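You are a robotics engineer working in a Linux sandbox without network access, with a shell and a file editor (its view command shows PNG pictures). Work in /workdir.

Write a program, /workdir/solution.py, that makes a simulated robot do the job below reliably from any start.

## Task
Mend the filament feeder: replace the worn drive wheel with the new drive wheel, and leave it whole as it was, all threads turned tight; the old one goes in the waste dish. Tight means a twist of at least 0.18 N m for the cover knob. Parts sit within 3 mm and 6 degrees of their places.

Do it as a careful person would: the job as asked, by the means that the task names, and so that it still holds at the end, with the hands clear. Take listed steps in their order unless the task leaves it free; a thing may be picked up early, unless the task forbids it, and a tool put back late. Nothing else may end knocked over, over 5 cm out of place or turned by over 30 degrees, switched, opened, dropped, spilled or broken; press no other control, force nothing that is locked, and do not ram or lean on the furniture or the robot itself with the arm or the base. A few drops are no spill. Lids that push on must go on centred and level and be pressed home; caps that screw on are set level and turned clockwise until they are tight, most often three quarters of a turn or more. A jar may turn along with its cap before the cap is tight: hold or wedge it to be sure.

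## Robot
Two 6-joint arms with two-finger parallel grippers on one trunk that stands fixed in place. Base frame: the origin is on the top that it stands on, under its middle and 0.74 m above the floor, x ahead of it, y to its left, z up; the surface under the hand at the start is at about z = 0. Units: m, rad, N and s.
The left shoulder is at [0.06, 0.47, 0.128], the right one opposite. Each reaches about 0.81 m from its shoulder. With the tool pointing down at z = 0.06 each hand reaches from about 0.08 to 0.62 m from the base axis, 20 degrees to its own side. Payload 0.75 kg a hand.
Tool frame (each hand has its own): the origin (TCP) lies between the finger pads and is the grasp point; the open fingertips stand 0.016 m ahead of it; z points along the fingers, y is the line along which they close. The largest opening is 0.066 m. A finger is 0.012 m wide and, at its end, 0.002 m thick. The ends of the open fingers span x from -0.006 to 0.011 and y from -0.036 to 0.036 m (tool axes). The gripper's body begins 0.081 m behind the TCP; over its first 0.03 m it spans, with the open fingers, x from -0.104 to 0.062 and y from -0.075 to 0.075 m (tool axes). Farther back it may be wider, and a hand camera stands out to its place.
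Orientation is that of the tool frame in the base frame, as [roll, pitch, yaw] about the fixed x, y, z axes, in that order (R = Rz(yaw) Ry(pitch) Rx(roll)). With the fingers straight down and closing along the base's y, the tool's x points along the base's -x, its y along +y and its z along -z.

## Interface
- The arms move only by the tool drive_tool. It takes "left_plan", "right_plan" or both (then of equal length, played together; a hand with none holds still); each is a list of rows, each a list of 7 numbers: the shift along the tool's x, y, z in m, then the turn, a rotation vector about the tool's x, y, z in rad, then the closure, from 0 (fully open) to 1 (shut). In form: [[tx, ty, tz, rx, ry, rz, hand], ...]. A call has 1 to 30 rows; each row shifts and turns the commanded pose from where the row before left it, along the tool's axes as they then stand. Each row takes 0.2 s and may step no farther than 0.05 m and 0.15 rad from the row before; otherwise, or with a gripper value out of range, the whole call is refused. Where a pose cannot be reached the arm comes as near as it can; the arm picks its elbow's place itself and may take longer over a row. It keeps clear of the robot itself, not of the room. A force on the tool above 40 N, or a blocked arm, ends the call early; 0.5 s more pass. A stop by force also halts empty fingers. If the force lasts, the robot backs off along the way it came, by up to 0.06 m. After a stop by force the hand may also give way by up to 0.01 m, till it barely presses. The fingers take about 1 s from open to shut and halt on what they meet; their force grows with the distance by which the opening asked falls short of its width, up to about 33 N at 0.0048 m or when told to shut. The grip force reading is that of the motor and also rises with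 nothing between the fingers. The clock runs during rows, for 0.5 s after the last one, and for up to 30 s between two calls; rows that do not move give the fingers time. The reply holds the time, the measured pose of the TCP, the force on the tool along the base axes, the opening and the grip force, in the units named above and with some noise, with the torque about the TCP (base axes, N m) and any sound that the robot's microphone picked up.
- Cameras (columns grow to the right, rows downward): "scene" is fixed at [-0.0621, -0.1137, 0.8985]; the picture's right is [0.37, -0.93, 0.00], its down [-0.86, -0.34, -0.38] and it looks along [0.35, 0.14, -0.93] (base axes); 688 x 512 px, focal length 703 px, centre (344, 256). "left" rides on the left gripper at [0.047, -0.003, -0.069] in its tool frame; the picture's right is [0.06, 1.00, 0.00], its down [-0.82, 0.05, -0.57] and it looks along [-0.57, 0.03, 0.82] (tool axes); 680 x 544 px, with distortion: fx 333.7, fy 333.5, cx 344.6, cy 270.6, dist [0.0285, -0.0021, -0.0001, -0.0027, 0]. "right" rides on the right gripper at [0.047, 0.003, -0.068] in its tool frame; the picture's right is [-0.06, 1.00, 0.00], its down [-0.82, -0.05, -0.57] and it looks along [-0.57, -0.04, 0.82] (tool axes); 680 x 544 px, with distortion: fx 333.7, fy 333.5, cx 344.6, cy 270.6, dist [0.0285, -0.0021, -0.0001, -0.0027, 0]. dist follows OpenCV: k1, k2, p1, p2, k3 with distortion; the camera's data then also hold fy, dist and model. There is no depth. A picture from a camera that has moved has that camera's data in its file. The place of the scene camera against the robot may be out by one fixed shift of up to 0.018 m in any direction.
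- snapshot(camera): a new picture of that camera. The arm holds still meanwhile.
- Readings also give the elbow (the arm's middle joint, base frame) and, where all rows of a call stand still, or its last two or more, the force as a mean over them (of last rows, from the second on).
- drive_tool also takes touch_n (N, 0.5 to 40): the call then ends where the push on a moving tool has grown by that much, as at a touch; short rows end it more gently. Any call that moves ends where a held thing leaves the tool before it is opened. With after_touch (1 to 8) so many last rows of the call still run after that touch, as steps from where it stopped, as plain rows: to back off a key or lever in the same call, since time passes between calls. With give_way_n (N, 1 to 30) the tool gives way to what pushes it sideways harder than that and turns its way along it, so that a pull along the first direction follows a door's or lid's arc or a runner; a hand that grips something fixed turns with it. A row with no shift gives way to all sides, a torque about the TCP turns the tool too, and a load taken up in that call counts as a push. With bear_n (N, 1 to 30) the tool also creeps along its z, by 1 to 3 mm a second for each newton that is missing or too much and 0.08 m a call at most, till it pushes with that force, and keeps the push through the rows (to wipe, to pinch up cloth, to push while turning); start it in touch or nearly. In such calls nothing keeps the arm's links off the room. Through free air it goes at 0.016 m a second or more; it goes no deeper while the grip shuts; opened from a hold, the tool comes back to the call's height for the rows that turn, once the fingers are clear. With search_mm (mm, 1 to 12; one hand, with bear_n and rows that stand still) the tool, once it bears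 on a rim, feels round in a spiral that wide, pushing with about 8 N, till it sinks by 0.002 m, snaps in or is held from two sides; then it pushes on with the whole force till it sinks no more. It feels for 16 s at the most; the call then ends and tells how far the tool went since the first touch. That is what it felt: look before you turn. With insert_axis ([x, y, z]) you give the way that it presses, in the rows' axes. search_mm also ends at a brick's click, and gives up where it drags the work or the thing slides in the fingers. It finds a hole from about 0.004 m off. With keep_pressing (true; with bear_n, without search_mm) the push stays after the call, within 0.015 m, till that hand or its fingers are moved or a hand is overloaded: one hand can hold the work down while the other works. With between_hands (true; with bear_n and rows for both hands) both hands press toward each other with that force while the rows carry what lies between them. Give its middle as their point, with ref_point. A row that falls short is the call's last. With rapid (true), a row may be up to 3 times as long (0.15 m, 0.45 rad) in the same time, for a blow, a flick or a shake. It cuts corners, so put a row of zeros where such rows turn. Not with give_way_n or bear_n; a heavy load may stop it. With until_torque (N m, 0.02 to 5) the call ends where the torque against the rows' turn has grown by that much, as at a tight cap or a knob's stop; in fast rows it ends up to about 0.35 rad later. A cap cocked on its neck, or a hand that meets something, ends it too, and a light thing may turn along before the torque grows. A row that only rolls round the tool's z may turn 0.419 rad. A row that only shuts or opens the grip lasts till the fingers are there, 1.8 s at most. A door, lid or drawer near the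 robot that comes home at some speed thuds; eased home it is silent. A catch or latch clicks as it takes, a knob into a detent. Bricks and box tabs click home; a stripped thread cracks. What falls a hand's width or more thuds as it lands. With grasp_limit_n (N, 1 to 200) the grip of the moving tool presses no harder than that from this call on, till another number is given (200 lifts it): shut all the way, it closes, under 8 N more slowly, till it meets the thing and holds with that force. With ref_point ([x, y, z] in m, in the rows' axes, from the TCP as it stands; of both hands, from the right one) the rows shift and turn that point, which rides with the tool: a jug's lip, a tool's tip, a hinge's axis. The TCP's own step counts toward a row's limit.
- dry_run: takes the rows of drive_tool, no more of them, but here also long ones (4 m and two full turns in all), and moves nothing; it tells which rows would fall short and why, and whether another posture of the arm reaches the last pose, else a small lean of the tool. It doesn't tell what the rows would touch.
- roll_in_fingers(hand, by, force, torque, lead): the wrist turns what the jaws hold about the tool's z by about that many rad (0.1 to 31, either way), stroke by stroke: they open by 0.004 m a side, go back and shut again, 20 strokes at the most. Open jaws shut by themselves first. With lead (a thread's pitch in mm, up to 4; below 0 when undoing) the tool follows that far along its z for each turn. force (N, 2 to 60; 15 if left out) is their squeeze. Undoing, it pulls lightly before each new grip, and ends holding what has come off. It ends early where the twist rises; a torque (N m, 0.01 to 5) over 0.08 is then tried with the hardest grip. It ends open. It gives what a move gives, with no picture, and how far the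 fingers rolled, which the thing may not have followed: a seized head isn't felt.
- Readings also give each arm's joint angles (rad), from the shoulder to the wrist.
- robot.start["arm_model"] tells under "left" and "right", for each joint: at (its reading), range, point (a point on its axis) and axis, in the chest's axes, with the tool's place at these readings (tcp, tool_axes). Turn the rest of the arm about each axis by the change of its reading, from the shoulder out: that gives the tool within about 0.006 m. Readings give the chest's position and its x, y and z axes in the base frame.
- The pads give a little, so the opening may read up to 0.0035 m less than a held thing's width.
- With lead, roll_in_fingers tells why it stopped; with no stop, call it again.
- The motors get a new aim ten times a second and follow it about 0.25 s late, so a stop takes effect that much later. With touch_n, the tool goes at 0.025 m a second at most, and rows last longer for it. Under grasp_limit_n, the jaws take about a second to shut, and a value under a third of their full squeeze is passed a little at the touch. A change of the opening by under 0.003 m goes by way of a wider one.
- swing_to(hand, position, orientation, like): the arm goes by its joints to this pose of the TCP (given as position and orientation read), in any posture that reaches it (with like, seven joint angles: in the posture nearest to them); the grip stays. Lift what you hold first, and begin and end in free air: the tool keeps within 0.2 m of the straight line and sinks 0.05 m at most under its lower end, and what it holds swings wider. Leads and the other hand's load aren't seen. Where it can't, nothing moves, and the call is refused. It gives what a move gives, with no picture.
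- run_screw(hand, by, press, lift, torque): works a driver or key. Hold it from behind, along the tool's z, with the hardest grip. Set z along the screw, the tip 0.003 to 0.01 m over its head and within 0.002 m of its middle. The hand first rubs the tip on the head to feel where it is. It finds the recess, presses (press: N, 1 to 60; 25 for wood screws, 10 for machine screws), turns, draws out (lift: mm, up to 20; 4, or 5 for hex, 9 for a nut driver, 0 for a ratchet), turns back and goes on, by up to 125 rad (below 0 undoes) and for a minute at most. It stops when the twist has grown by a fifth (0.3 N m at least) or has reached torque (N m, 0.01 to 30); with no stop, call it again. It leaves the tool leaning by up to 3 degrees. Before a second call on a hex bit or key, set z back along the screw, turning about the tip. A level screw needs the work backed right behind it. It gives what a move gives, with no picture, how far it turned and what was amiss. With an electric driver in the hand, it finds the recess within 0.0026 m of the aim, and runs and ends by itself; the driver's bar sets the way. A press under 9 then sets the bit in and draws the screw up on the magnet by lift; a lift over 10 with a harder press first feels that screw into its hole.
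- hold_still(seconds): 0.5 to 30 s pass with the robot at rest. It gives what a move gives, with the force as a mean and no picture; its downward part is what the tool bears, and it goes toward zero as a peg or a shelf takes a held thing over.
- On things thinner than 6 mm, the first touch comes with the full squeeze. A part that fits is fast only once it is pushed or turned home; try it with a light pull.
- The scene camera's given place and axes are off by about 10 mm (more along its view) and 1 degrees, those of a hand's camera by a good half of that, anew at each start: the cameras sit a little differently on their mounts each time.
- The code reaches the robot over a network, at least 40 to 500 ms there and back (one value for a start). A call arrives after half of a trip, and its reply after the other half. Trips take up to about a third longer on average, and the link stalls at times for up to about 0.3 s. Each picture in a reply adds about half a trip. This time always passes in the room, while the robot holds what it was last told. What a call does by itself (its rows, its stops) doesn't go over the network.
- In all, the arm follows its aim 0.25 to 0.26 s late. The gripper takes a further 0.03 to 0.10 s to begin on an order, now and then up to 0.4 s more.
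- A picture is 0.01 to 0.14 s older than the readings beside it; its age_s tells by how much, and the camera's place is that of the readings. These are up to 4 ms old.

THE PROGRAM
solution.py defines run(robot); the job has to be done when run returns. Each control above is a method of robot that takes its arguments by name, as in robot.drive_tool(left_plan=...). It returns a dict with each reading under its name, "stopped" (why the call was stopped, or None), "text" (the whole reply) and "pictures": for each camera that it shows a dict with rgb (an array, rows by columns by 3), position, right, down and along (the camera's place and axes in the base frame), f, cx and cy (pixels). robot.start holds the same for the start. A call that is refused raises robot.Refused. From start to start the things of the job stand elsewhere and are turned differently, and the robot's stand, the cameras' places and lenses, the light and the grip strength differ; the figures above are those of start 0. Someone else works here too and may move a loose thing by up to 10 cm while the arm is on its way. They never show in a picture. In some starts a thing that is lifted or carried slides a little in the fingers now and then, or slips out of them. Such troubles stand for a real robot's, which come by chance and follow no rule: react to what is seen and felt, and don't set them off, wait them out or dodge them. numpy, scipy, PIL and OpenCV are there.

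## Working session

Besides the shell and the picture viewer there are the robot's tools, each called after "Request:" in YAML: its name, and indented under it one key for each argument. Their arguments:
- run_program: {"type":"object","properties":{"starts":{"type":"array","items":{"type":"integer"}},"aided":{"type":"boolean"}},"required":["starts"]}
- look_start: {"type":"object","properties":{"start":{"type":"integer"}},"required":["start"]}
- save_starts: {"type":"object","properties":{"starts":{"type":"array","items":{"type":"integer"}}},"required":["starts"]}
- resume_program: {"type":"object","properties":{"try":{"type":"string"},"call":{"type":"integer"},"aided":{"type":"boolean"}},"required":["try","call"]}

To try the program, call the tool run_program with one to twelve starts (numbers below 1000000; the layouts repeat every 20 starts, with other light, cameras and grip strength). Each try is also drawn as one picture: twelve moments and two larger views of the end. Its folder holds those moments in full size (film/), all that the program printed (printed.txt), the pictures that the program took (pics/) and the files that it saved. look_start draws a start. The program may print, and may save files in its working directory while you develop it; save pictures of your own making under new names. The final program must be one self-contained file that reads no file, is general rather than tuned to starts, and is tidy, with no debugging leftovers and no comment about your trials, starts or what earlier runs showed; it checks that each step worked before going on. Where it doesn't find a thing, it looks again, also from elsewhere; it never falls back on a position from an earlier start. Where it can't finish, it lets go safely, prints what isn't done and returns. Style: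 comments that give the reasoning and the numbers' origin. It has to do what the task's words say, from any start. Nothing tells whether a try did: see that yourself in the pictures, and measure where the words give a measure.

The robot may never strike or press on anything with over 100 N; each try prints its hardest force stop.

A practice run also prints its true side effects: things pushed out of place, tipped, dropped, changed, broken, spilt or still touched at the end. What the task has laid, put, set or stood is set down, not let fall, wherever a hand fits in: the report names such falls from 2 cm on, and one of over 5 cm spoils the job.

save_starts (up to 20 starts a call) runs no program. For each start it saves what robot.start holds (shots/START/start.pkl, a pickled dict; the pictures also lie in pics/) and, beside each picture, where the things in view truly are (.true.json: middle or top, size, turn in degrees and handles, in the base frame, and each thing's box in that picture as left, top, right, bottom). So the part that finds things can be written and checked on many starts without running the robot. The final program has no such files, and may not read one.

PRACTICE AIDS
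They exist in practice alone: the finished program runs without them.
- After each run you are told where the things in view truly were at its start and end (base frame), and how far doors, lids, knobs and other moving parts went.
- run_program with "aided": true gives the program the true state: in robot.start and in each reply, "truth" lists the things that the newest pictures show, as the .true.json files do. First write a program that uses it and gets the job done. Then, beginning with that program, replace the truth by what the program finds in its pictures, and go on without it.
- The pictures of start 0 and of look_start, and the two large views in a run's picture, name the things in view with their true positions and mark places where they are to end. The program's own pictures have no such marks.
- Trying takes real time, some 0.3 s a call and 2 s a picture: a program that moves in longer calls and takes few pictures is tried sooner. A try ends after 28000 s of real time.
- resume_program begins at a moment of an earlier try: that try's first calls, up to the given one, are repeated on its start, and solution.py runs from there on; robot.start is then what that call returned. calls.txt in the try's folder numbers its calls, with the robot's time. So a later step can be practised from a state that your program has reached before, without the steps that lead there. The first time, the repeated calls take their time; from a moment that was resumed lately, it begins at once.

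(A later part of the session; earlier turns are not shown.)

```bash
cd /workdir && ls && cat build.sh && wc -l src/*.py && cat src/a_base.py
```

```text
__pycache__
an1.py
an2.py
an3.py
an4.py
an5.py
an6.py
an7.py
build.sh
cal.py
cal2.py
cal3.py
cal4.py
drop_test.py
dv.py
ed.py
fing.py
kin.py
lib0.py
mkstates.py
mock.py
my
old
pics
plot.py
runs
s1.py
s2.py
s3.py
shots
solution.py
src
start0
t1.py
t2.py
t3.py
t4.py
t5.py
t6.py
t7.py
t8.py
t9.py
test_ins.py
tm.py
tv.py
vis.py
#!/bin/sh
# usage: build.sh [REPLAY tuple]
cat src/a_base.py src/b_arm.py src/c_things.py src/d_job.py > solution.py
echo "REPLAY=${1:-None}" >> solution.py
cat src/z_dev.py >> solution.py
python3 -m py_compile solution.py
  341 src/a_base.py
  263 src/b_arm.py
   94 src/c_things.py
  696 src/d_job.py
   63 src/z_dev.py
 1457 total
from functools import cached_property

import cv2
import numpy as np
from scipy.spatial import ConvexHull
from scipy.spatial.transform import Rotation

inv, norm = np.linalg.inv, np.linalg.norm


class Trouble(Exception):
    """A step could not be done."""


# ------------------------------------------------------------------ frames

def frame(rotation=None, position=(0, 0, 0)):
    T = np.eye(4)
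    T[:3, 3] = position
    if rotation is not None:
        T[:3, :3] = rotation
    return T


def shift(x=0.0, y=0.0, z=0.0):
    return frame(None, (x, y, z))


def turn(rotvec):
    return Rotation.from_rotvec(rotvec).as_matrix()


def rotvec(R):
    return Rotation.from_matrix(R).as_rotvec()


def yaw_turn(angle):
    return turn([0, 0, angle])


def twist(x):
    return frame(turn(x[3:]), x[:3])


def apply(T, points):
    return np.asarray(points, float) @ T[:3, :3].T + T[:3, 3]


def wrap(angle):
    return (angle + np.pi) % (2 * np.pi) - np.pi


def standing(position, yaw=0.0):
    return frame(yaw_turn(yaw), position)


def yaw_of(T):
    return np.arctan2(T[1, 0], T[0, 0])


def upright(T, height):
    """The standing pose that agrees with T at this height over its foot."""
    return standing(apply(T, (0, 0, height)) - (0, 0, height), yaw_of(T))


def hanging(position, heading):
    """Tool pose with the fingers straight down and the camera looking toward `heading`."""
    return frame(yaw_turn(heading) @ np.diag([-1.0, 1.0, -1.0]), position)


def heading_of(T):
    return np.arctan2(-T[0, 1], T[1, 1])


def tilt_of(T):
    """The angle between a frame's z axis and the plumb line."""
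    return np.arccos(min(1.0, abs(T[2, 2])))


def turned(T, angles):
    return [T @ standing((0, 0, 0), angle) for angle in angles]


# ------------------------------------------------------------------ shapes

def line(a, b, step=0.0012, vague=0.0):
    """Rows of points along a straight edge: place, tangent, and by how much light may shift the edge."""
    a, b = np.array(a, float), np.array(b, float)
    n = max(1, round(norm(b - a) / step))
    points = a + ((np.arange(n) + 0.5) / n)[:, None] * (b - a)
    return np.c_[points, np.tile([*(b - a) / norm(b - a), vague], (n, 1))]


class Mark:
    """A closed line on a surface, given by its corners in millimetres."""

    def __init__(self, corners, vague=0.0):
        self.corners = np.asarray(corners) / 1000
        self.edges = np.vstack([line(a, b, vague=vague / 1000)
                                for a, b in zip(self.corners, np.roll(self.corners, 1, 0))])

    def shows(self, eye):
        return self.edges

    def hides(self, points, eye):
        return np.zeros(len(points), bool)


class Solid:
    """A convex body, given by its corners in millimetres. One that isn't `drawn` only hides things."""

    def __init__(self, *corners, vague=0.0, drawn=True):
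        self.corners, self.drawn = np.vstack(corners) / 1000, drawn
        hull = ConvexHull(self.corners)
        self.planes = np.unique(hull.equations.round(7), axis=0)
        edges, faces = [], []
        for i, (triangle, neighbours) in enumerate(zip(hull.simplices, hull.neighbors)):
            for k, j in enumerate(neighbours):
                if i < j and hull.equations[i, :3] @ hull.equations[j, :3] < 0.9999:
                    edges.append(line(*self.corners[np.delete(triangle, k)], vague=vague / 1000))
                    faces += [hull.equations[[i, j], :3]] * len(edges[-1])
        self.edges, self.faces = np.vstack(edges), np.array(faces)
        self.sharp = (self.faces[:, 0] * self.faces[:, 1]).sum(1) < 0.6

    def shows(self, eye):
        """Its outline, and the sharp edges that face the eye."""
        facing = np.einsum("nkj,nj->nk", self.faces, eye - self.edges[:, :3]) > 0
        return self.edges[self.drawn & ((facing[:, 0] != facing[:, 1]) | (facing[:, 0] & self.sharp))]

    def hides(self, points, eye):
        """Which points have this body, less a skin of 0.1 mm, between them and the eye."""
        out = points @ self.planes[:, :3].T + self.planes[:, 3] + 0.0001
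        gain = self.planes[:, :3] @ eye + self.planes[:, 3] + 0.0001 - out
        cross = -out / np.where(gain == 0, 1e-12, gain)
        return np.where(gain < 0, cross, 0).max(1).clip(0) < np.where(gain >= 0, cross, 1).min(1)


def seen_edges(shape, T):
    """The edges of a shape (a list of solids and marks) that a camera sees, T being its pose there."""
    eye = inv(T)[:3, 3]
    edges = np.vstack([piece.shows(eye) for piece in shape])
    return edges[~np.any([piece.hides(edges[:, :3], eye) for piece in shape], axis=0)]


def corners_of(shape):
    return np.vstack([piece.corners for piece in shape])


def ring(x, y, z, radius, n=None):
    """The corners of a level polygon; with n left out, enough of them to pass for a circle."""
    n = n or int(10 + 2.5 * radius)
    a = np.arange(n) / n * 2 * np.pi
    return np.c_[x + radius * np.cos(a), y + radius * np.sin(a), np.full(n, z)]


def block(xs, ys, zs, **options):
    return Solid([(x, y, z) for x in xs for y in ys for z in zs], **options)


def cylinder(x, y, zs, radius, **options):
    return Solid(*[ring(x, y, z, radius) for z in zs], **options)


# ------------------------------------------------------------------ pictures

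SEARCH_BLUR = 2.0   # pixels


class View:
    """One picture with its lens model; `pose` is the camera's pose in the base frame."""

    def __init__(self, picture):
        self.img = cv2.GaussianBlur(picture["rgb"].astype(np.float32), (0, 0), 0.8)
        self.focal = np.array([picture["f"], picture.get("fy", picture["f"])], float)
        self.centre = np.array([picture["cx"], picture["cy"]], float)
        self.dist = np.array(picture.get("dist", np.zeros(5)), float)
        axes = np.array([picture["right"], picture["down"], picture["along"]], float).T
        self.pose = frame(Rotation.from_matrix(axes).as_matrix(), picture["position"])
        self.clear = np.zeros(self.img.shape[:2], np.uint8)     # 1 where nothing is in the way
        self.clear[4:-4, 4:-4] = 1

    @cached_property
    def slopes(self):
        """How clearly the colour changes at each pixel, from 0 to 1, in each of six directions."""
        smooth = cv2.GaussianBlur(self.img, (0, 0), SEARCH_BLUR)
        gx, gy = (cv2.Sobel(smooth, -1, *d, scale=1 / 8) for d in ((1, 0), (0, 1)))
        slopes = np.array([norm(np.cos(a) * gx + np.sin(a) * gy, axis=2) for a in np.arange(6) * np.pi / 6])
        return slopes / (slopes + 4)

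    def pixel(self, P):
        """Pixels of points given in the camera's frame."""
        depth = np.maximum(P[..., 2], 0.005)
        x, y = P[..., 0] / depth, P[..., 1] / depth
        k1, k2, p1, p2, k3 = self.dist
        r = np.minimum(x * x + y * y, 4)
        g = 1 + r * (k1 + r * (k2 + r * k3))
        bent = [x * g + 2 * p1 * x * y + p2 * (r + 2 * x * x),
                y * g + p1 * (r + 2 * y * y) + 2 * p2 * x * y]
        return np.stack(bent, -1) * self.focal + self.centre

    def on_level(self, pixels, z):
        """Where these pixels' rays meet the height z."""
        K = np.array([[self.focal[0], 0, self.centre[0]], [0, self.focal[1], self.centre[1]], [0, 0, 1]])
        flat = cv2.undistortPoints(np.asarray(pixels, float).reshape(-1, 1, 2), K, self.dist).reshape(-1, 2)
        rays = np.c_[flat, np.ones(len(flat))] @ self.pose[:3, :3].T
        return self.pose[:3, 3] + rays * ((z - self.pose[2, 3]) / rays[:, 2])[:, None]

    def block_out(self, points):
        """Mask the convex hull of these points, with a margin."""
        hull = cv2.convexHull(self.pixel(apply(inv(self.pose), points)).round().astype(np.int32))
        silhouette = cv2.fillConvexPoly(np.zeros_like(self.clear), hull, 1)
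        self.clear[cv2.dilate(silhouette, np.ones((9, 9))) > 0] = 0

    def index(self, pixels):
        columns, rows = np.moveaxis(pixels.round().astype(int), -1, 0)
        return rows.clip(0, self.clear.shape[0] - 1), columns.clip(0, self.clear.shape[1] - 1)


def sample(img, pixels):
    return cv2.remap(img, pixels[..., 0].astype(np.float32), pixels[..., 1].astype(np.float32),
                     cv2.INTER_CUBIC, borderMode=cv2.BORDER_REPLICATE)


def edge_pixels(view, T, edges):
    """Pixels of edge points, with the edge's direction and normal in the picture."""
    P = apply(T, edges[:, :3])
    at = view.pixel(P)
    along = view.pixel(P + 1e-4 * edges[:, 3:6] @ T[:3, :3].T) - at
    along /= norm(along, axis=1)[:, None] + 1e-12
    return at, along, np.c_[along[:, 1], -along[:, 0]]


def seek_edges(view, T, edges, reach):
    """For each model point, the nearest clear step in colour within `reach` pixels across the edge."""
    at, along, across = edge_pixels(view, T, edges)
    steps = np.arange(-reach - 1, reach + 1.01, 0.5)
    probes = at[:, None] + steps[None, :, None] * across[:, None]
    profile = sum(sample(view.img, probes + k * along[:, None]) for k in (-1, 0, 1)) / 3
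    slope = norm(profile[:, 2:] - profile[:, :-2], axis=2) * view.clear[view.index(probes[:, 1:-1])]
    before, here, after, steps = slope[:, :-2], slope[:, 1:-1], slope[:, 2:], steps[2:-2]
    peaks = here * ((here >= before) & (here > after) & (before * after > 0))
    # Strength counts only up to a point, so that a glaring edge doesn't draw its faint neighbour to it.
    best = np.arange(len(at)), (peaks / (peaks + 15) * np.exp(-0.5 * (steps / reach) ** 2)).argmax(1)
    vertex = 0.5 * (before[best] - after[best]) / (before[best] - 2 * here[best] + after[best] - 1e-9)
    offset = steps[best[1]] + 0.5 * np.clip(vertex, -1, 1)
    return at + offset[:, None] * across, across, peaks[best]


def fit_edges(view, guess, model, reaches, spread):
    """Refine a guess of a thing's pose in the camera's frame till its edges lie on the picture's.

    model(T) gives the edges in sight; `spread` holds the three shifts and three turns by which
    the guess may be off. Returns the pose and the share of the edges that were found in place.
    """
    T, x, prior = guess, np.zeros(6), 1 / np.array(spread) ** 2
    for reach in reaches:
        edges = model(T)
        edges = edges[view.clear[view.index(view.pixel(apply(T, edges[:, :3])))] > 0]
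        if len(edges) < 30:
            return T, 0.0
        found, across, strength = seek_edges(view, T, edges, reach)
        seen = strength > 5     # grey levels a pixel; the grain stays below this
        blur = np.hypot(0.5, edges[:, 6] * view.focal[0] / apply(T, edges[:, :3])[:, 2])

        def misfit(x):
            return ((view.pixel(apply(guess @ twist(x), edges[:, :3])) - found) * across).sum(1)

        for k in range(4):
            r = misfit(x)
            J = np.array([(misfit(x + 1e-6 * e) - r) / 1e-6 for e in np.eye(6)]).T
            # Neighbouring points err alike, so ten of them count for one.
            weight = seen / (10 * blur ** 2) / (1 + (r / np.maximum(1.3 * blur, reach / (2 + k))) ** 2) ** 2
            x = x - np.linalg.solve(J.T @ (J * weight[:, None]) + np.diag(prior),
                                    J.T @ (weight * r) + prior * x)
        T = guess @ twist(x)
    return T, np.average(seen & (np.abs(misfit(x)) < 2 * blur), weights=1 / blur)


def match(view, guesses, shape, span, spread):
    """Fit a shape that lies up to `span` aside of one of these poses.

    A grid of poses is scored by the picture's slopes across the shape's edges, and the best few
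    are refined. Returns the pose and the share of the edges that were found in place.
    """
    eye, slopes, scored = inv(view.pose), np.where(view.clear, view.slopes, 0.3), []
    for T in eye @ np.array(guesses):
        # Grid steps of two blur widths in the picture leave no edge farther than one from a grid pose.
        step = 2 * SEARCH_BLUR * max(0.05, apply(T, corners_of(shape))[:, 2].mean()) / view.focal[0]
        side = np.arange(-np.ceil(span / step), np.ceil(span / step) + 1) * step
        offsets = np.stack(np.meshgrid(side, side, [0.0]), -1).reshape(-1, 3) @ eye[:3, :3].T
        edges = seen_edges(shape, T)
        edges = edges[::len(edges) // 300 + 1]
        across = edge_pixels(view, T, edges)[2]
        way = np.round(np.arctan2(across[:, 1], across[:, 0]) / np.pi * 6).astype(int) % 6
        score = slopes[(way, *view.index(view.pixel(apply(T, edges[:, :3]) + offsets[:, None])))].mean(1)
        scored += [(score[k], shift(*offsets[k]) @ T) for k in np.argsort(score)[-2:]]
    best = [T for _, T in sorted(scored, key=lambda pair: -pair[0])]
    starts = ((best[0], (14, 10, 7, 4, 3, 2)), (best[0], (6, 4, 3, 2)), (best[1], (6, 4, 3, 2)),
              (eye @ guesses[0], (4, 3, 2, 2)))
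    T, share = best_of(fit_edges(view, T, lambda T: seen_edges(shape, T), reaches, spread) for T, reaches in starts)
    return view.pose @ T, share


def best_of(fits):
    return max(fits, key=lambda fit: fit[1], default=(None, 0.0))


# ------------------------------------------------------------------ colours

# Hues in degrees, once the table is taken for grey; they keep within 15 degrees in any light.
RED, YELLOW, GREEN, TEAL, ANY = 0, 42, 125, 182, None


def tints(view):
    """Hue, saturation and brightness of each pixel against the table, the palest large surface."""
    top = view.img.max(2)
    pale = top - view.img.min(2) < 0.25 * top
    table = np.median(view.img[pale & (top >= np.median(top[pale]))], axis=0)
    return cv2.split(cv2.cvtColor(view.img / table, cv2.COLOR_RGB2HSV))


def patches(view, hue, z):
    """The patches of one hue, laid out at the height z: (pose, length, width) of each."""
    hues, saturation, brightness = tints(view)
    if hue is ANY:      # no hue to go by: whatever is lighter or darker than what lies round it
        reach = int(0.06 * view.focal[0] / (view.pose[2, 3] - z)) | 1
        around = cv2.medianBlur(np.clip(100 * brightness, 1, 255).astype(np.uint8), min(reach, 201)) / 100
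        mask = (brightness < 0.78 * around) | (brightness > 1.3 * around)
    else:
        tolerance, least = {RED: (11, 0.42), YELLOW: (18, 0.35)}.get(hue, (24, 0.2))
        mask = (np.abs((hues - hue + 180) % 360 - 180) < tolerance) & (saturation > least) & (brightness > 0.15)
    mask = cv2.morphologyEx((mask * view.clear).astype(np.uint8), cv2.MORPH_OPEN, np.ones((2, 2)))
    mask = cv2.morphologyEx(mask, cv2.MORPH_CLOSE, np.ones((3, 3)))
    found = []
    for outline in cv2.findContours(mask, cv2.RETR_EXTERNAL, cv2.CHAIN_APPROX_SIMPLE)[0]:
        if cv2.contourArea(outline) >= 12:
            flat = view.on_level(cv2.convexHull(outline), z)[:, :2]
            middle, (length, width), angle = cv2.minAreaRect(flat.astype(np.float32))
            yaw = np.radians(angle) + (np.pi / 2 if width > length else 0)
            found.append((standing((*middle, 0), yaw), max(length, width), min(length, width)))
    return found
```

```bash
cd /workdir && cat src/b_arm.py
```

```text
# ------------------------------------------------------------------ the hands

OPENING = 0.066             # widest opening
TIP = 0.016                 # the fingertips stand this far ahead of the TCP
WRIST = 2.85                # the roll joint ends at 3.05 rad
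JOINTS = [0, 1, 3, 4, 5, 6]  # the third of the seven joint readings is a dummy
# By how much (rad) each joint trails its command through friction; measured with small steps.
DEAD_BAND = np.array([0.0025, 0.019, 0.006, 0.002, 0.003, 0.0025])
# Steps (rad) below which a joint is left alone. The wrist's joints move in jerks of 0.006 rad,
# over a millimetre at the fingertips, so fine work lets the hand lean rather than use them.
LEAST_STEP = np.array([0.0005, 0.003, 0.001, 0.006, 0.006, 0.006])
LEAST_FINE_STEP = np.array([0.0005, 0.003, 0.001, 0.025, 0.025, 0.008])


def finger_edges():
    """Outline of the open fingers' ends in the tool's frame, measured in hand pictures."""
    edges = []
    for side in (-1, 1):
        near, far = np.array([0.00855, side * 0.033, TIP]), np.array([-0.0016, side * 0.033, TIP])
        back = near + [0, side * 0.00125, 0]
        outer, inner = np.array([0.244, side * 0.2885, -1]), np.array([-0.177, 0, -1])
        for a, b, step in ((back + 0.013 * outer, back + 0.002 * outer, 0.0007),
                           (0.85 * near + 0.15 * far, 0.15 * near + 0.85 * far, 0.0006),
                           (far + 0.003 * inner, far + 0.022 * inner, 0.0012)):
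            edges.append(line(a, b, step) if side < 0 else line(b, a, step))
    return np.vstack(edges)


def finger_corners(width, side):
    """The corners of a wedge that holds one finger, in the tool's frame."""
    return np.array([(x, side * (width / 2 + y), TIP - back)
                     for back, xs, thick in ((0, (-0.0018, 0.0087), 0.0015), (0.07, (-0.015, 0.027), 0.024))
                     for x in xs for y in (0, thick)])


class Arm:
    """One arm. Its poses are true ones: the readings, corrected by what the camera has shown."""

    def __init__(self, robot, side):
        self.robot, self.side = robot, side
        model = robot.start["arm_model"][side]
        chest = np.array(robot.start["chest position"])
        self.home = np.array(model["at"])[JOINTS]
        self.pivots = np.array(model["point"])[JOINTS] + chest
        self.axes = np.array(model["axis"])[JOINTS]
        self.axes /= norm(self.axes, axis=1)[:, None]
        self.home_tool = frame(Rotation.from_matrix(np.array(model["tool_axes"]).T).as_matrix(),
                               model["tcp"] + chest)
        self.shoulder, self.wrist = self.pivots[1], apply(inv(self.home_tool), self.pivots[4])
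        self.sense = np.sign(self.axes[0, 2])   # the two arms count their upright joints opposite ways
        self.slack = np.zeros(6)      # command minus reading, joint by joint
        self.error = np.zeros(6)      # true minus read pose, in axes that swing with the arm
        self.closure = 0.0
        self.note(robot.start)
        self.stated_mount = inv(self.reading) @ View(robot.start["pictures"][side]).pose
        self.mount = self.stated_mount

    # ---- kinematics

    def forward(self, q):
        """Tool pose and Jacobian at these joint angles."""
        T, axes, pivots = np.eye(4), [], []
        for axis, pivot, angle in zip(self.axes, self.pivots, q - self.home):
            axes.append(T[:3, :3] @ axis)
            pivots.append(apply(T, pivot))
            R = turn(axis * angle)
            T = T @ frame(R, pivot - R @ pivot)
        T = T @ self.home_tool
        return T, np.c_[np.cross(axes, T[:3, 3] - np.array(pivots)), axes].T

    @staticmethod
    def gap(T, goal):
        return np.r_[goal[:3, 3] - T[:3, 3], rotvec(goal[:3, :3] @ T[:3, :3].T)]

    def inverse(self, goal, q):
        for _ in range(30):
            T, J = self.forward(q)
            gap = self.gap(T, goal)
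            if norm(gap) < 1e-6:
                return q
            step = np.linalg.solve(J.T @ J + 1e-6 * np.eye(6), J.T @ gap)
            q = q + step * min(1, 0.3 / norm(step))
        raise Trouble(f"a place is beyond the {self.side} arm's reach")

    def bearing(self, point):
        return np.arctan2(point[1] - self.shoulder[1], point[0] - self.shoulder[0])

    def wrist_at(self, T):
        """About where the wrist's roll joint stands at this pose."""
        return wrap(self.bearing(T[:3, 3]) - heading_of(T))

    def span(self, point):
        return norm(np.asarray(point)[:2] - self.shoulder[:2])

    def reaches(self, T):
        """Upper arm and forearm add up to 0.606 m; this leaves the elbow bent by 20 degrees."""
        return norm(apply(T, self.wrist) - self.shoulder) < 0.597 and abs(self.wrist_at(T)) < WRIST

    def corrected(self, T, sign):
        swing = yaw_turn(self.bearing(T[:3, 3]))
        return frame(turn(sign * swing @ self.error[3:]) @ T[:3, :3], T[:3, 3] + sign * swing @ self.error[:3])

    @property
    def pose(self):
        return self.corrected(self.reading, 1)

    def level_by(self, T):
        """Learn the readings' error in height and lean from a thing that stands on the table.

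        T is the pose of the thing's foot in the camera's frame.
        """
        up = (self.reading @ self.mount @ T)[:3, 2]
        self.error[3:] = np.cross(up, [0, 0, 1]) @ yaw_turn(self.bearing(self.reading[:3, 3]))
        self.error[2] -= (self.camera @ T)[2, 3]

    # ---- talking to the robot

    def note(self, reply):
        self.reply = reply
        R = Rotation.from_euler("xyz", reply[self.side + "_orientation"]).as_matrix()
        self.reading = frame(R, reply[self.side + "_position"])
        self.q = self.inverse(self.reading, np.array(reply[self.side + "_joint angles"])[JOINTS])
        self.width = reply[self.side + "_gripper_width"]
        self.twist = reply[self.side + "_torque"][2]

    def drive(self, rows, **options):
        try:
            self.note(self.robot.drive_tool(**{self.side + "_plan": rows}, **options))
        except self.robot.Refused as refusal:
            raise Trouble(f"a move was refused: {refusal}") from refusal
        return not self.reply["stopped"]

    def send(self, commands):
        """Command these joint angles in turn; rows are steps from the last commanded pose."""
        last, rows = self.forward(self.q + self.slack)[0], []
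        for command in commands:
            T = self.forward(command)[0]
            step = inv(last) @ T
            x = np.r_[step[:3, 3], rotvec(step[:3, :3])]
            n = int(max(norm(x[:3]) / 0.045, norm(x[3:]) / 0.14)) + 1
            rows += [[*map(float, x / n), self.closure]] * n
            last = T
        rows.append([0.0] * 6 + [self.closure])
        for first in range(0, len(rows), 30):
            if not self.drive(rows[first:first + 30]):
                self.slack = np.zeros(6)
                raise Trouble(f"the {self.side} arm stopped: {self.reply['stopped']}")
        self.slack = commands[-1] - self.q

    def between(self, start, goal, step=0.025):
        """Poses on the straight way. The wrist has no half turn to spare, so it may go the long way round."""
        yaw = np.diff([self.bearing(T[:3, 3]) - self.wrist_at(T) for T in (start, goal)])[0]
        way, lean = goal[:3, 3] - start[:3, 3], rotvec(yaw_turn(-yaw) @ goal[:3, :3] @ start[:3, :3].T)
        n = int(max(norm(way) / step, (abs(yaw) + norm(lean)) / 0.12)) + 1
        return [frame(yaw_turn(share * yaw) @ turn(share * lean) @ start[:3, :3], start[:3, 3] + share * way)
                for share in np.arange(1, n + 1) / n]

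    def move(self, goal, step=0.025, least=LEAST_STEP, touching=False):
        """Go straight to a true pose, each joint being led by its dead band."""
        poses = self.between(self.reading, self.corrected(goal, -1), step)
        before, q, commands = self.q, self.q, []
        for T in poses:
            change = self.inverse(T, q) - q
            if len(poses) == 1:
                change = self.clean_step(change, least)
            lead = np.sign(change) * (np.abs(change) * len(poses) > 0.0005)
            q = q + change
            commands.append(q + lead * DEAD_BAND)
        self.send(commands)
        # In free air a joint trails by its dead band at the most, and by just that if it slid.
        # Counting so makes the next command reach farther for a joint that fell short.
        if not touching:
            slid = lead * (self.q - before) > 0.004
            self.slack = np.where(slid, lead * DEAD_BAND, self.slack.clip(-DEAD_BAND, DEAD_BAND))

    def clean_step(self, change, least):
        """Let the other joints make up for steps too small to take, favouring the fingertips' sideways place."""
        T, J = self.forward(self.q)
        J[:3] += np.cross(J[3:].T, TIP * T[:3, 2]).T
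        weighted = J / np.array([0.3, 0.3, 1, 10, 10, 10])[:, None]
        wanted, free = weighted @ change, np.ones(6, bool)
        while np.any(small := free & (np.abs(change) < least)):
            free[3 + np.flatnonzero(small[3:]) if small[3:].any() else small] = False    # the wrist's first
            change = np.zeros(6)
            if free.any():
                change[free] = np.linalg.lstsq(weighted[:, free], wanted, rcond=None)[0]
        return change

    def lower(self, depth, step=0.003):
        """Go straight down by up to `depth`, and tell whether something stopped the tool."""
        top, down, sunk = self.pose, 0.0, 0.0
        while sunk < depth:
            down, before = max(down, sunk) + step, sunk
            self.move(shift(z=-down) @ top, least=LEAST_FINE_STEP, touching=True)
            sunk = top[2, 3] - self.pose[2, 3]
            if sunk - before < step / 3 and down - sunk > 0.005:
                return True
        return False

    def feel_for_peg(self):
        """Press lightly, and circle till the held part sinks onto its peg."""
        self.drive([[0.0] * 6 + [self.closure]] * 6, bear_n=8, search_mm=4)
        self.slack = np.zeros(6)

    def ease(self):
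        """Stop pushing: command the joints to where they are."""
        self.send([self.q])

    def settle(self, goal):
        """Correct the pose by the readings, as far as the joints' stiction allows."""
        for _ in range(3):
            gap = self.gap(self.pose, goal)
            if norm(gap[:2]) < 0.0012 and abs(gap[2]) < 0.0025 and norm(gap[3:]) < 0.04:
                return
            self.move(goal)

    def grip(self, opening):
        """Set the fingers to this opening; 0 shuts them on whatever they meet."""
        self.closure = float(np.clip(1 - opening / OPENING, 0, 1))
        command = self.q + self.slack
        self.drive([[0.0] * 6 + [self.closure]] * 2)
        self.slack = command - self.q
        return self.width

    def roll(self, angle, pace=0.4, **options):
        """Turn the wrist alone; a positive angle is clockwise seen from above."""
        n = int(abs(angle) / pace) + 1
        command = self.q + self.slack
        rows = [[0.0] * 5 + [float(angle / n), self.closure]] * n + [[0.0] * 6 + [self.closure]]
        done = self.drive(rows, **options)
        self.slack = (command - self.q) * done
        self.slack[5] = 0
        return done

    def look(self):
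        view = View(self.robot.snapshot(camera=self.side)["pictures"][self.side])
        view.pose = self.camera
        return view

    @property
    def camera(self):
        return self.pose @ self.mount

    def find_mount(self):
        """The camera sits some millimetres off its stated place: measure it on the open fingers.

        Returns its pose in the tool's frame, and the share of the fingers' edges that were found.
        """
        view, edges = self.look(), finger_edges()
        shade = np.log(view.img.mean(2) + 8)
        T = inv(self.stated_mount)
        across = edge_pixels(view, T, edges)[2]
        side, depth = np.arange(-0.018, 0.0181, 0.001), np.arange(-0.022, 0.0221, 0.002)
        offsets = np.stack(np.meshgrid(side, side, depth), -1).reshape(-1, 3)
        best = []
        for chunk in np.array_split(offsets, 4):
            at = view.pixel(apply(T, edges[:, :3])[None] + chunk[:, None])
            best.append(np.clip(sample(shade, at + 4 * across) - sample(shade, at - 4 * across), -0.6, 0.6).mean(1))
        T = frame(None, offsets[np.concatenate(best).argmax()]) @ T
        T, share = fit_edges(view, T, lambda T: edges, (6, 4, 2), [0.02] * 3 + [0.003] * 3)
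        return inv(T), share
```

```bash
cd /workdir && cat src/c_things.py
```

```text
# ------------------------------------------------------------------ the things

# All sizes are in millimetres and were measured in hand-camera pictures. A thing's frame lies at
# its foot; the feeder's lies under the shaft, with x along the filament's way.
PIN, STUD = (33.5, 10.5), (0, -20.4)


def peg(x, y, zs, radius, tip):
    """A pin whose last two millimetres taper to the radius `tip`."""
    top = ring(x, y, zs[1], tip, 14)
    return [Solid(ring(x, y, zs[0], radius), ring(x, y, zs[1] - 2, radius), top), Mark(top)]


def feeder_shape():
    shape = [Mark([(-53.8, -44.1, 12.9), (53.8, -44.1, 12.9), (53.8, 44.1, 12.9), (-53.8, 44.1, 12.9)], vague=0.7),
             Solid(*[ring(x, y, z, 4, 16) for x in (-36, 36) for y in (-22.8, 24.6) for z in (51.7, 59.6)], vague=0.2),
             cylinder(0, 18.8, (62.7, 70.35), 7.2), Mark(ring(0, 18.8, 70.35, 3.05)),   # the idler
             cylinder(*STUD, (59.6, 78), 4.7), *peg(*STUD, (78, 99.5), 2.87, 2.05),
             *peg(0, 0, (59.6, 77), 2.45, 1.6)]                                         # the shaft
    for end in (-1, 1):     # guide block, pin, brass fitting, blue collar and the plate's screw
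        shape += [block((end * 28.4, end * 38.9), (1.2, 19.6), (59.6, 78), vague=0.15),
                  *peg(end * PIN[0], PIN[1], (78, 88.2), 2.5, 1.5),
                  Solid(*[ring(66.8, 10.4, end * x, 4.47, 6)[:, ::-1] for x in (38.9, 48.6)]),
                  Solid(*[ring(66.8, 10.4, end * x, 3.65)[:, ::-1] for x in (48.6, 51)]),
                  Mark(ring(end * 42, 0, 12.9, 4.15), vague=0.3)]
    return shape


def wheel_shape(radius, z=0.0):
    """A wheel's teeth are too fine to follow: it passes for a cylinder of their mean radius."""
    return [cylinder(0, 0, (z, z + 14.8), radius, vague=0.25), Mark(ring(0, 0, z + 14.8, 2.7))]


def cover_shape(z=0.0):
    holes = ((0, 0, 6.5), (*PIN, 3.1), (-PIN[0], PIN[1], 3.1), (*STUD, 3.4))
    return [block((-40, 40), (-26.9, 25.1), (z, z + 8))] + [Mark(ring(x, y, z + 8, r)) for x, y, r in holes]


def knob_shape():
    angles = np.radians(36 * np.arange(10)[:, None] + [-11.2, -7.7, 7.7, 11.2]).ravel()
    lobes = np.tile([12.0, 13.53, 13.53, 12.0], 10)[:, None] * np.c_[np.cos(angles), np.sin(angles)]
    foot, skirt, top = (np.c_[lobes, np.full(40, z)] for z in (0, 0.3, 13.3))
    return [Mark(foot), Mark(top), Solid(skirt, top, drawn=False), Mark(ring(0, 0, 13.3, 3.3))]


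def dish_shape(height):
    return [Mark([(x, y, height) for x, y in ((-60, -50), (60, -50), (60, 50), (-60, 50))])]


def pole_shape():
    return [Mark(ring(0, 0, z, 60 if z < 50 else 24, 12)) for z in range(0, 500, 25)]


class Thing:
    """Something on the table. `pose` is that of its foot, as last seen."""

    def __init__(self, name, shape, size, hues=()):
        self.name, self.shape, self.size, self.hues = name, shape, np.array(size) / 1000, hues
        self.pose = None

    def candidates(self, view, z=0.0):
        """Poses of the patches that have its colour and size, the nearest to its last place first."""
        for hue in self.hues:
            found = []
            for pose, *sides in patches(view, hue, z + 0.6 * self.size[2]):
                excess, allowed = sides - self.size[:2], 0.0035 + 0.06 * self.size[1]
                # Seen aslant, a thing's height adds to its length.
                if np.all(excess > -allowed) and np.all(excess < allowed + np.array([self.size[2], 0])):
                    found.append(pose)
            last = np.zeros(2) if self.pose is None else self.pose[:2, 3]
            yield from sorted(found, key=lambda pose: norm(pose[:2, 3] - last))

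    def gap_to(self, points):
        """How far these points lie outside its outline, seen from above."""
        return norm(np.maximum(np.abs(apply(inv(self.pose), points)[..., :2]) - self.size[:2] / 2, 0), axis=-1)


class Part(Thing):
    """A part of the feeder.

    seat: its foot in the feeder's frame; free: the height from which it is clear of its pegs;
    holes: where those go through it; pinch: where the fingertips take it; width: the opening
    read when it is held; turns: the turns at which it looks different;
    headings: those of the hand, against the feeder, at which the fingers have room there.
    """

    def __init__(self, name, shape, size, hues, place, *, seat, free, holes, pinch, width, turns, headings):
        super().__init__(name, shape, size, hues)
        self.place, self.seat, self.free = place, np.array(seat) / 1000, free / 1000
        self.holes = np.array([(*hole, 0) for hole in holes]) / 1000
        self.grasp, self.width = np.array(pinch) / 1000 + [0, 0, TIP], width / 1000
        self.turns, self.headings = np.radians(turns), np.radians(headings)
```

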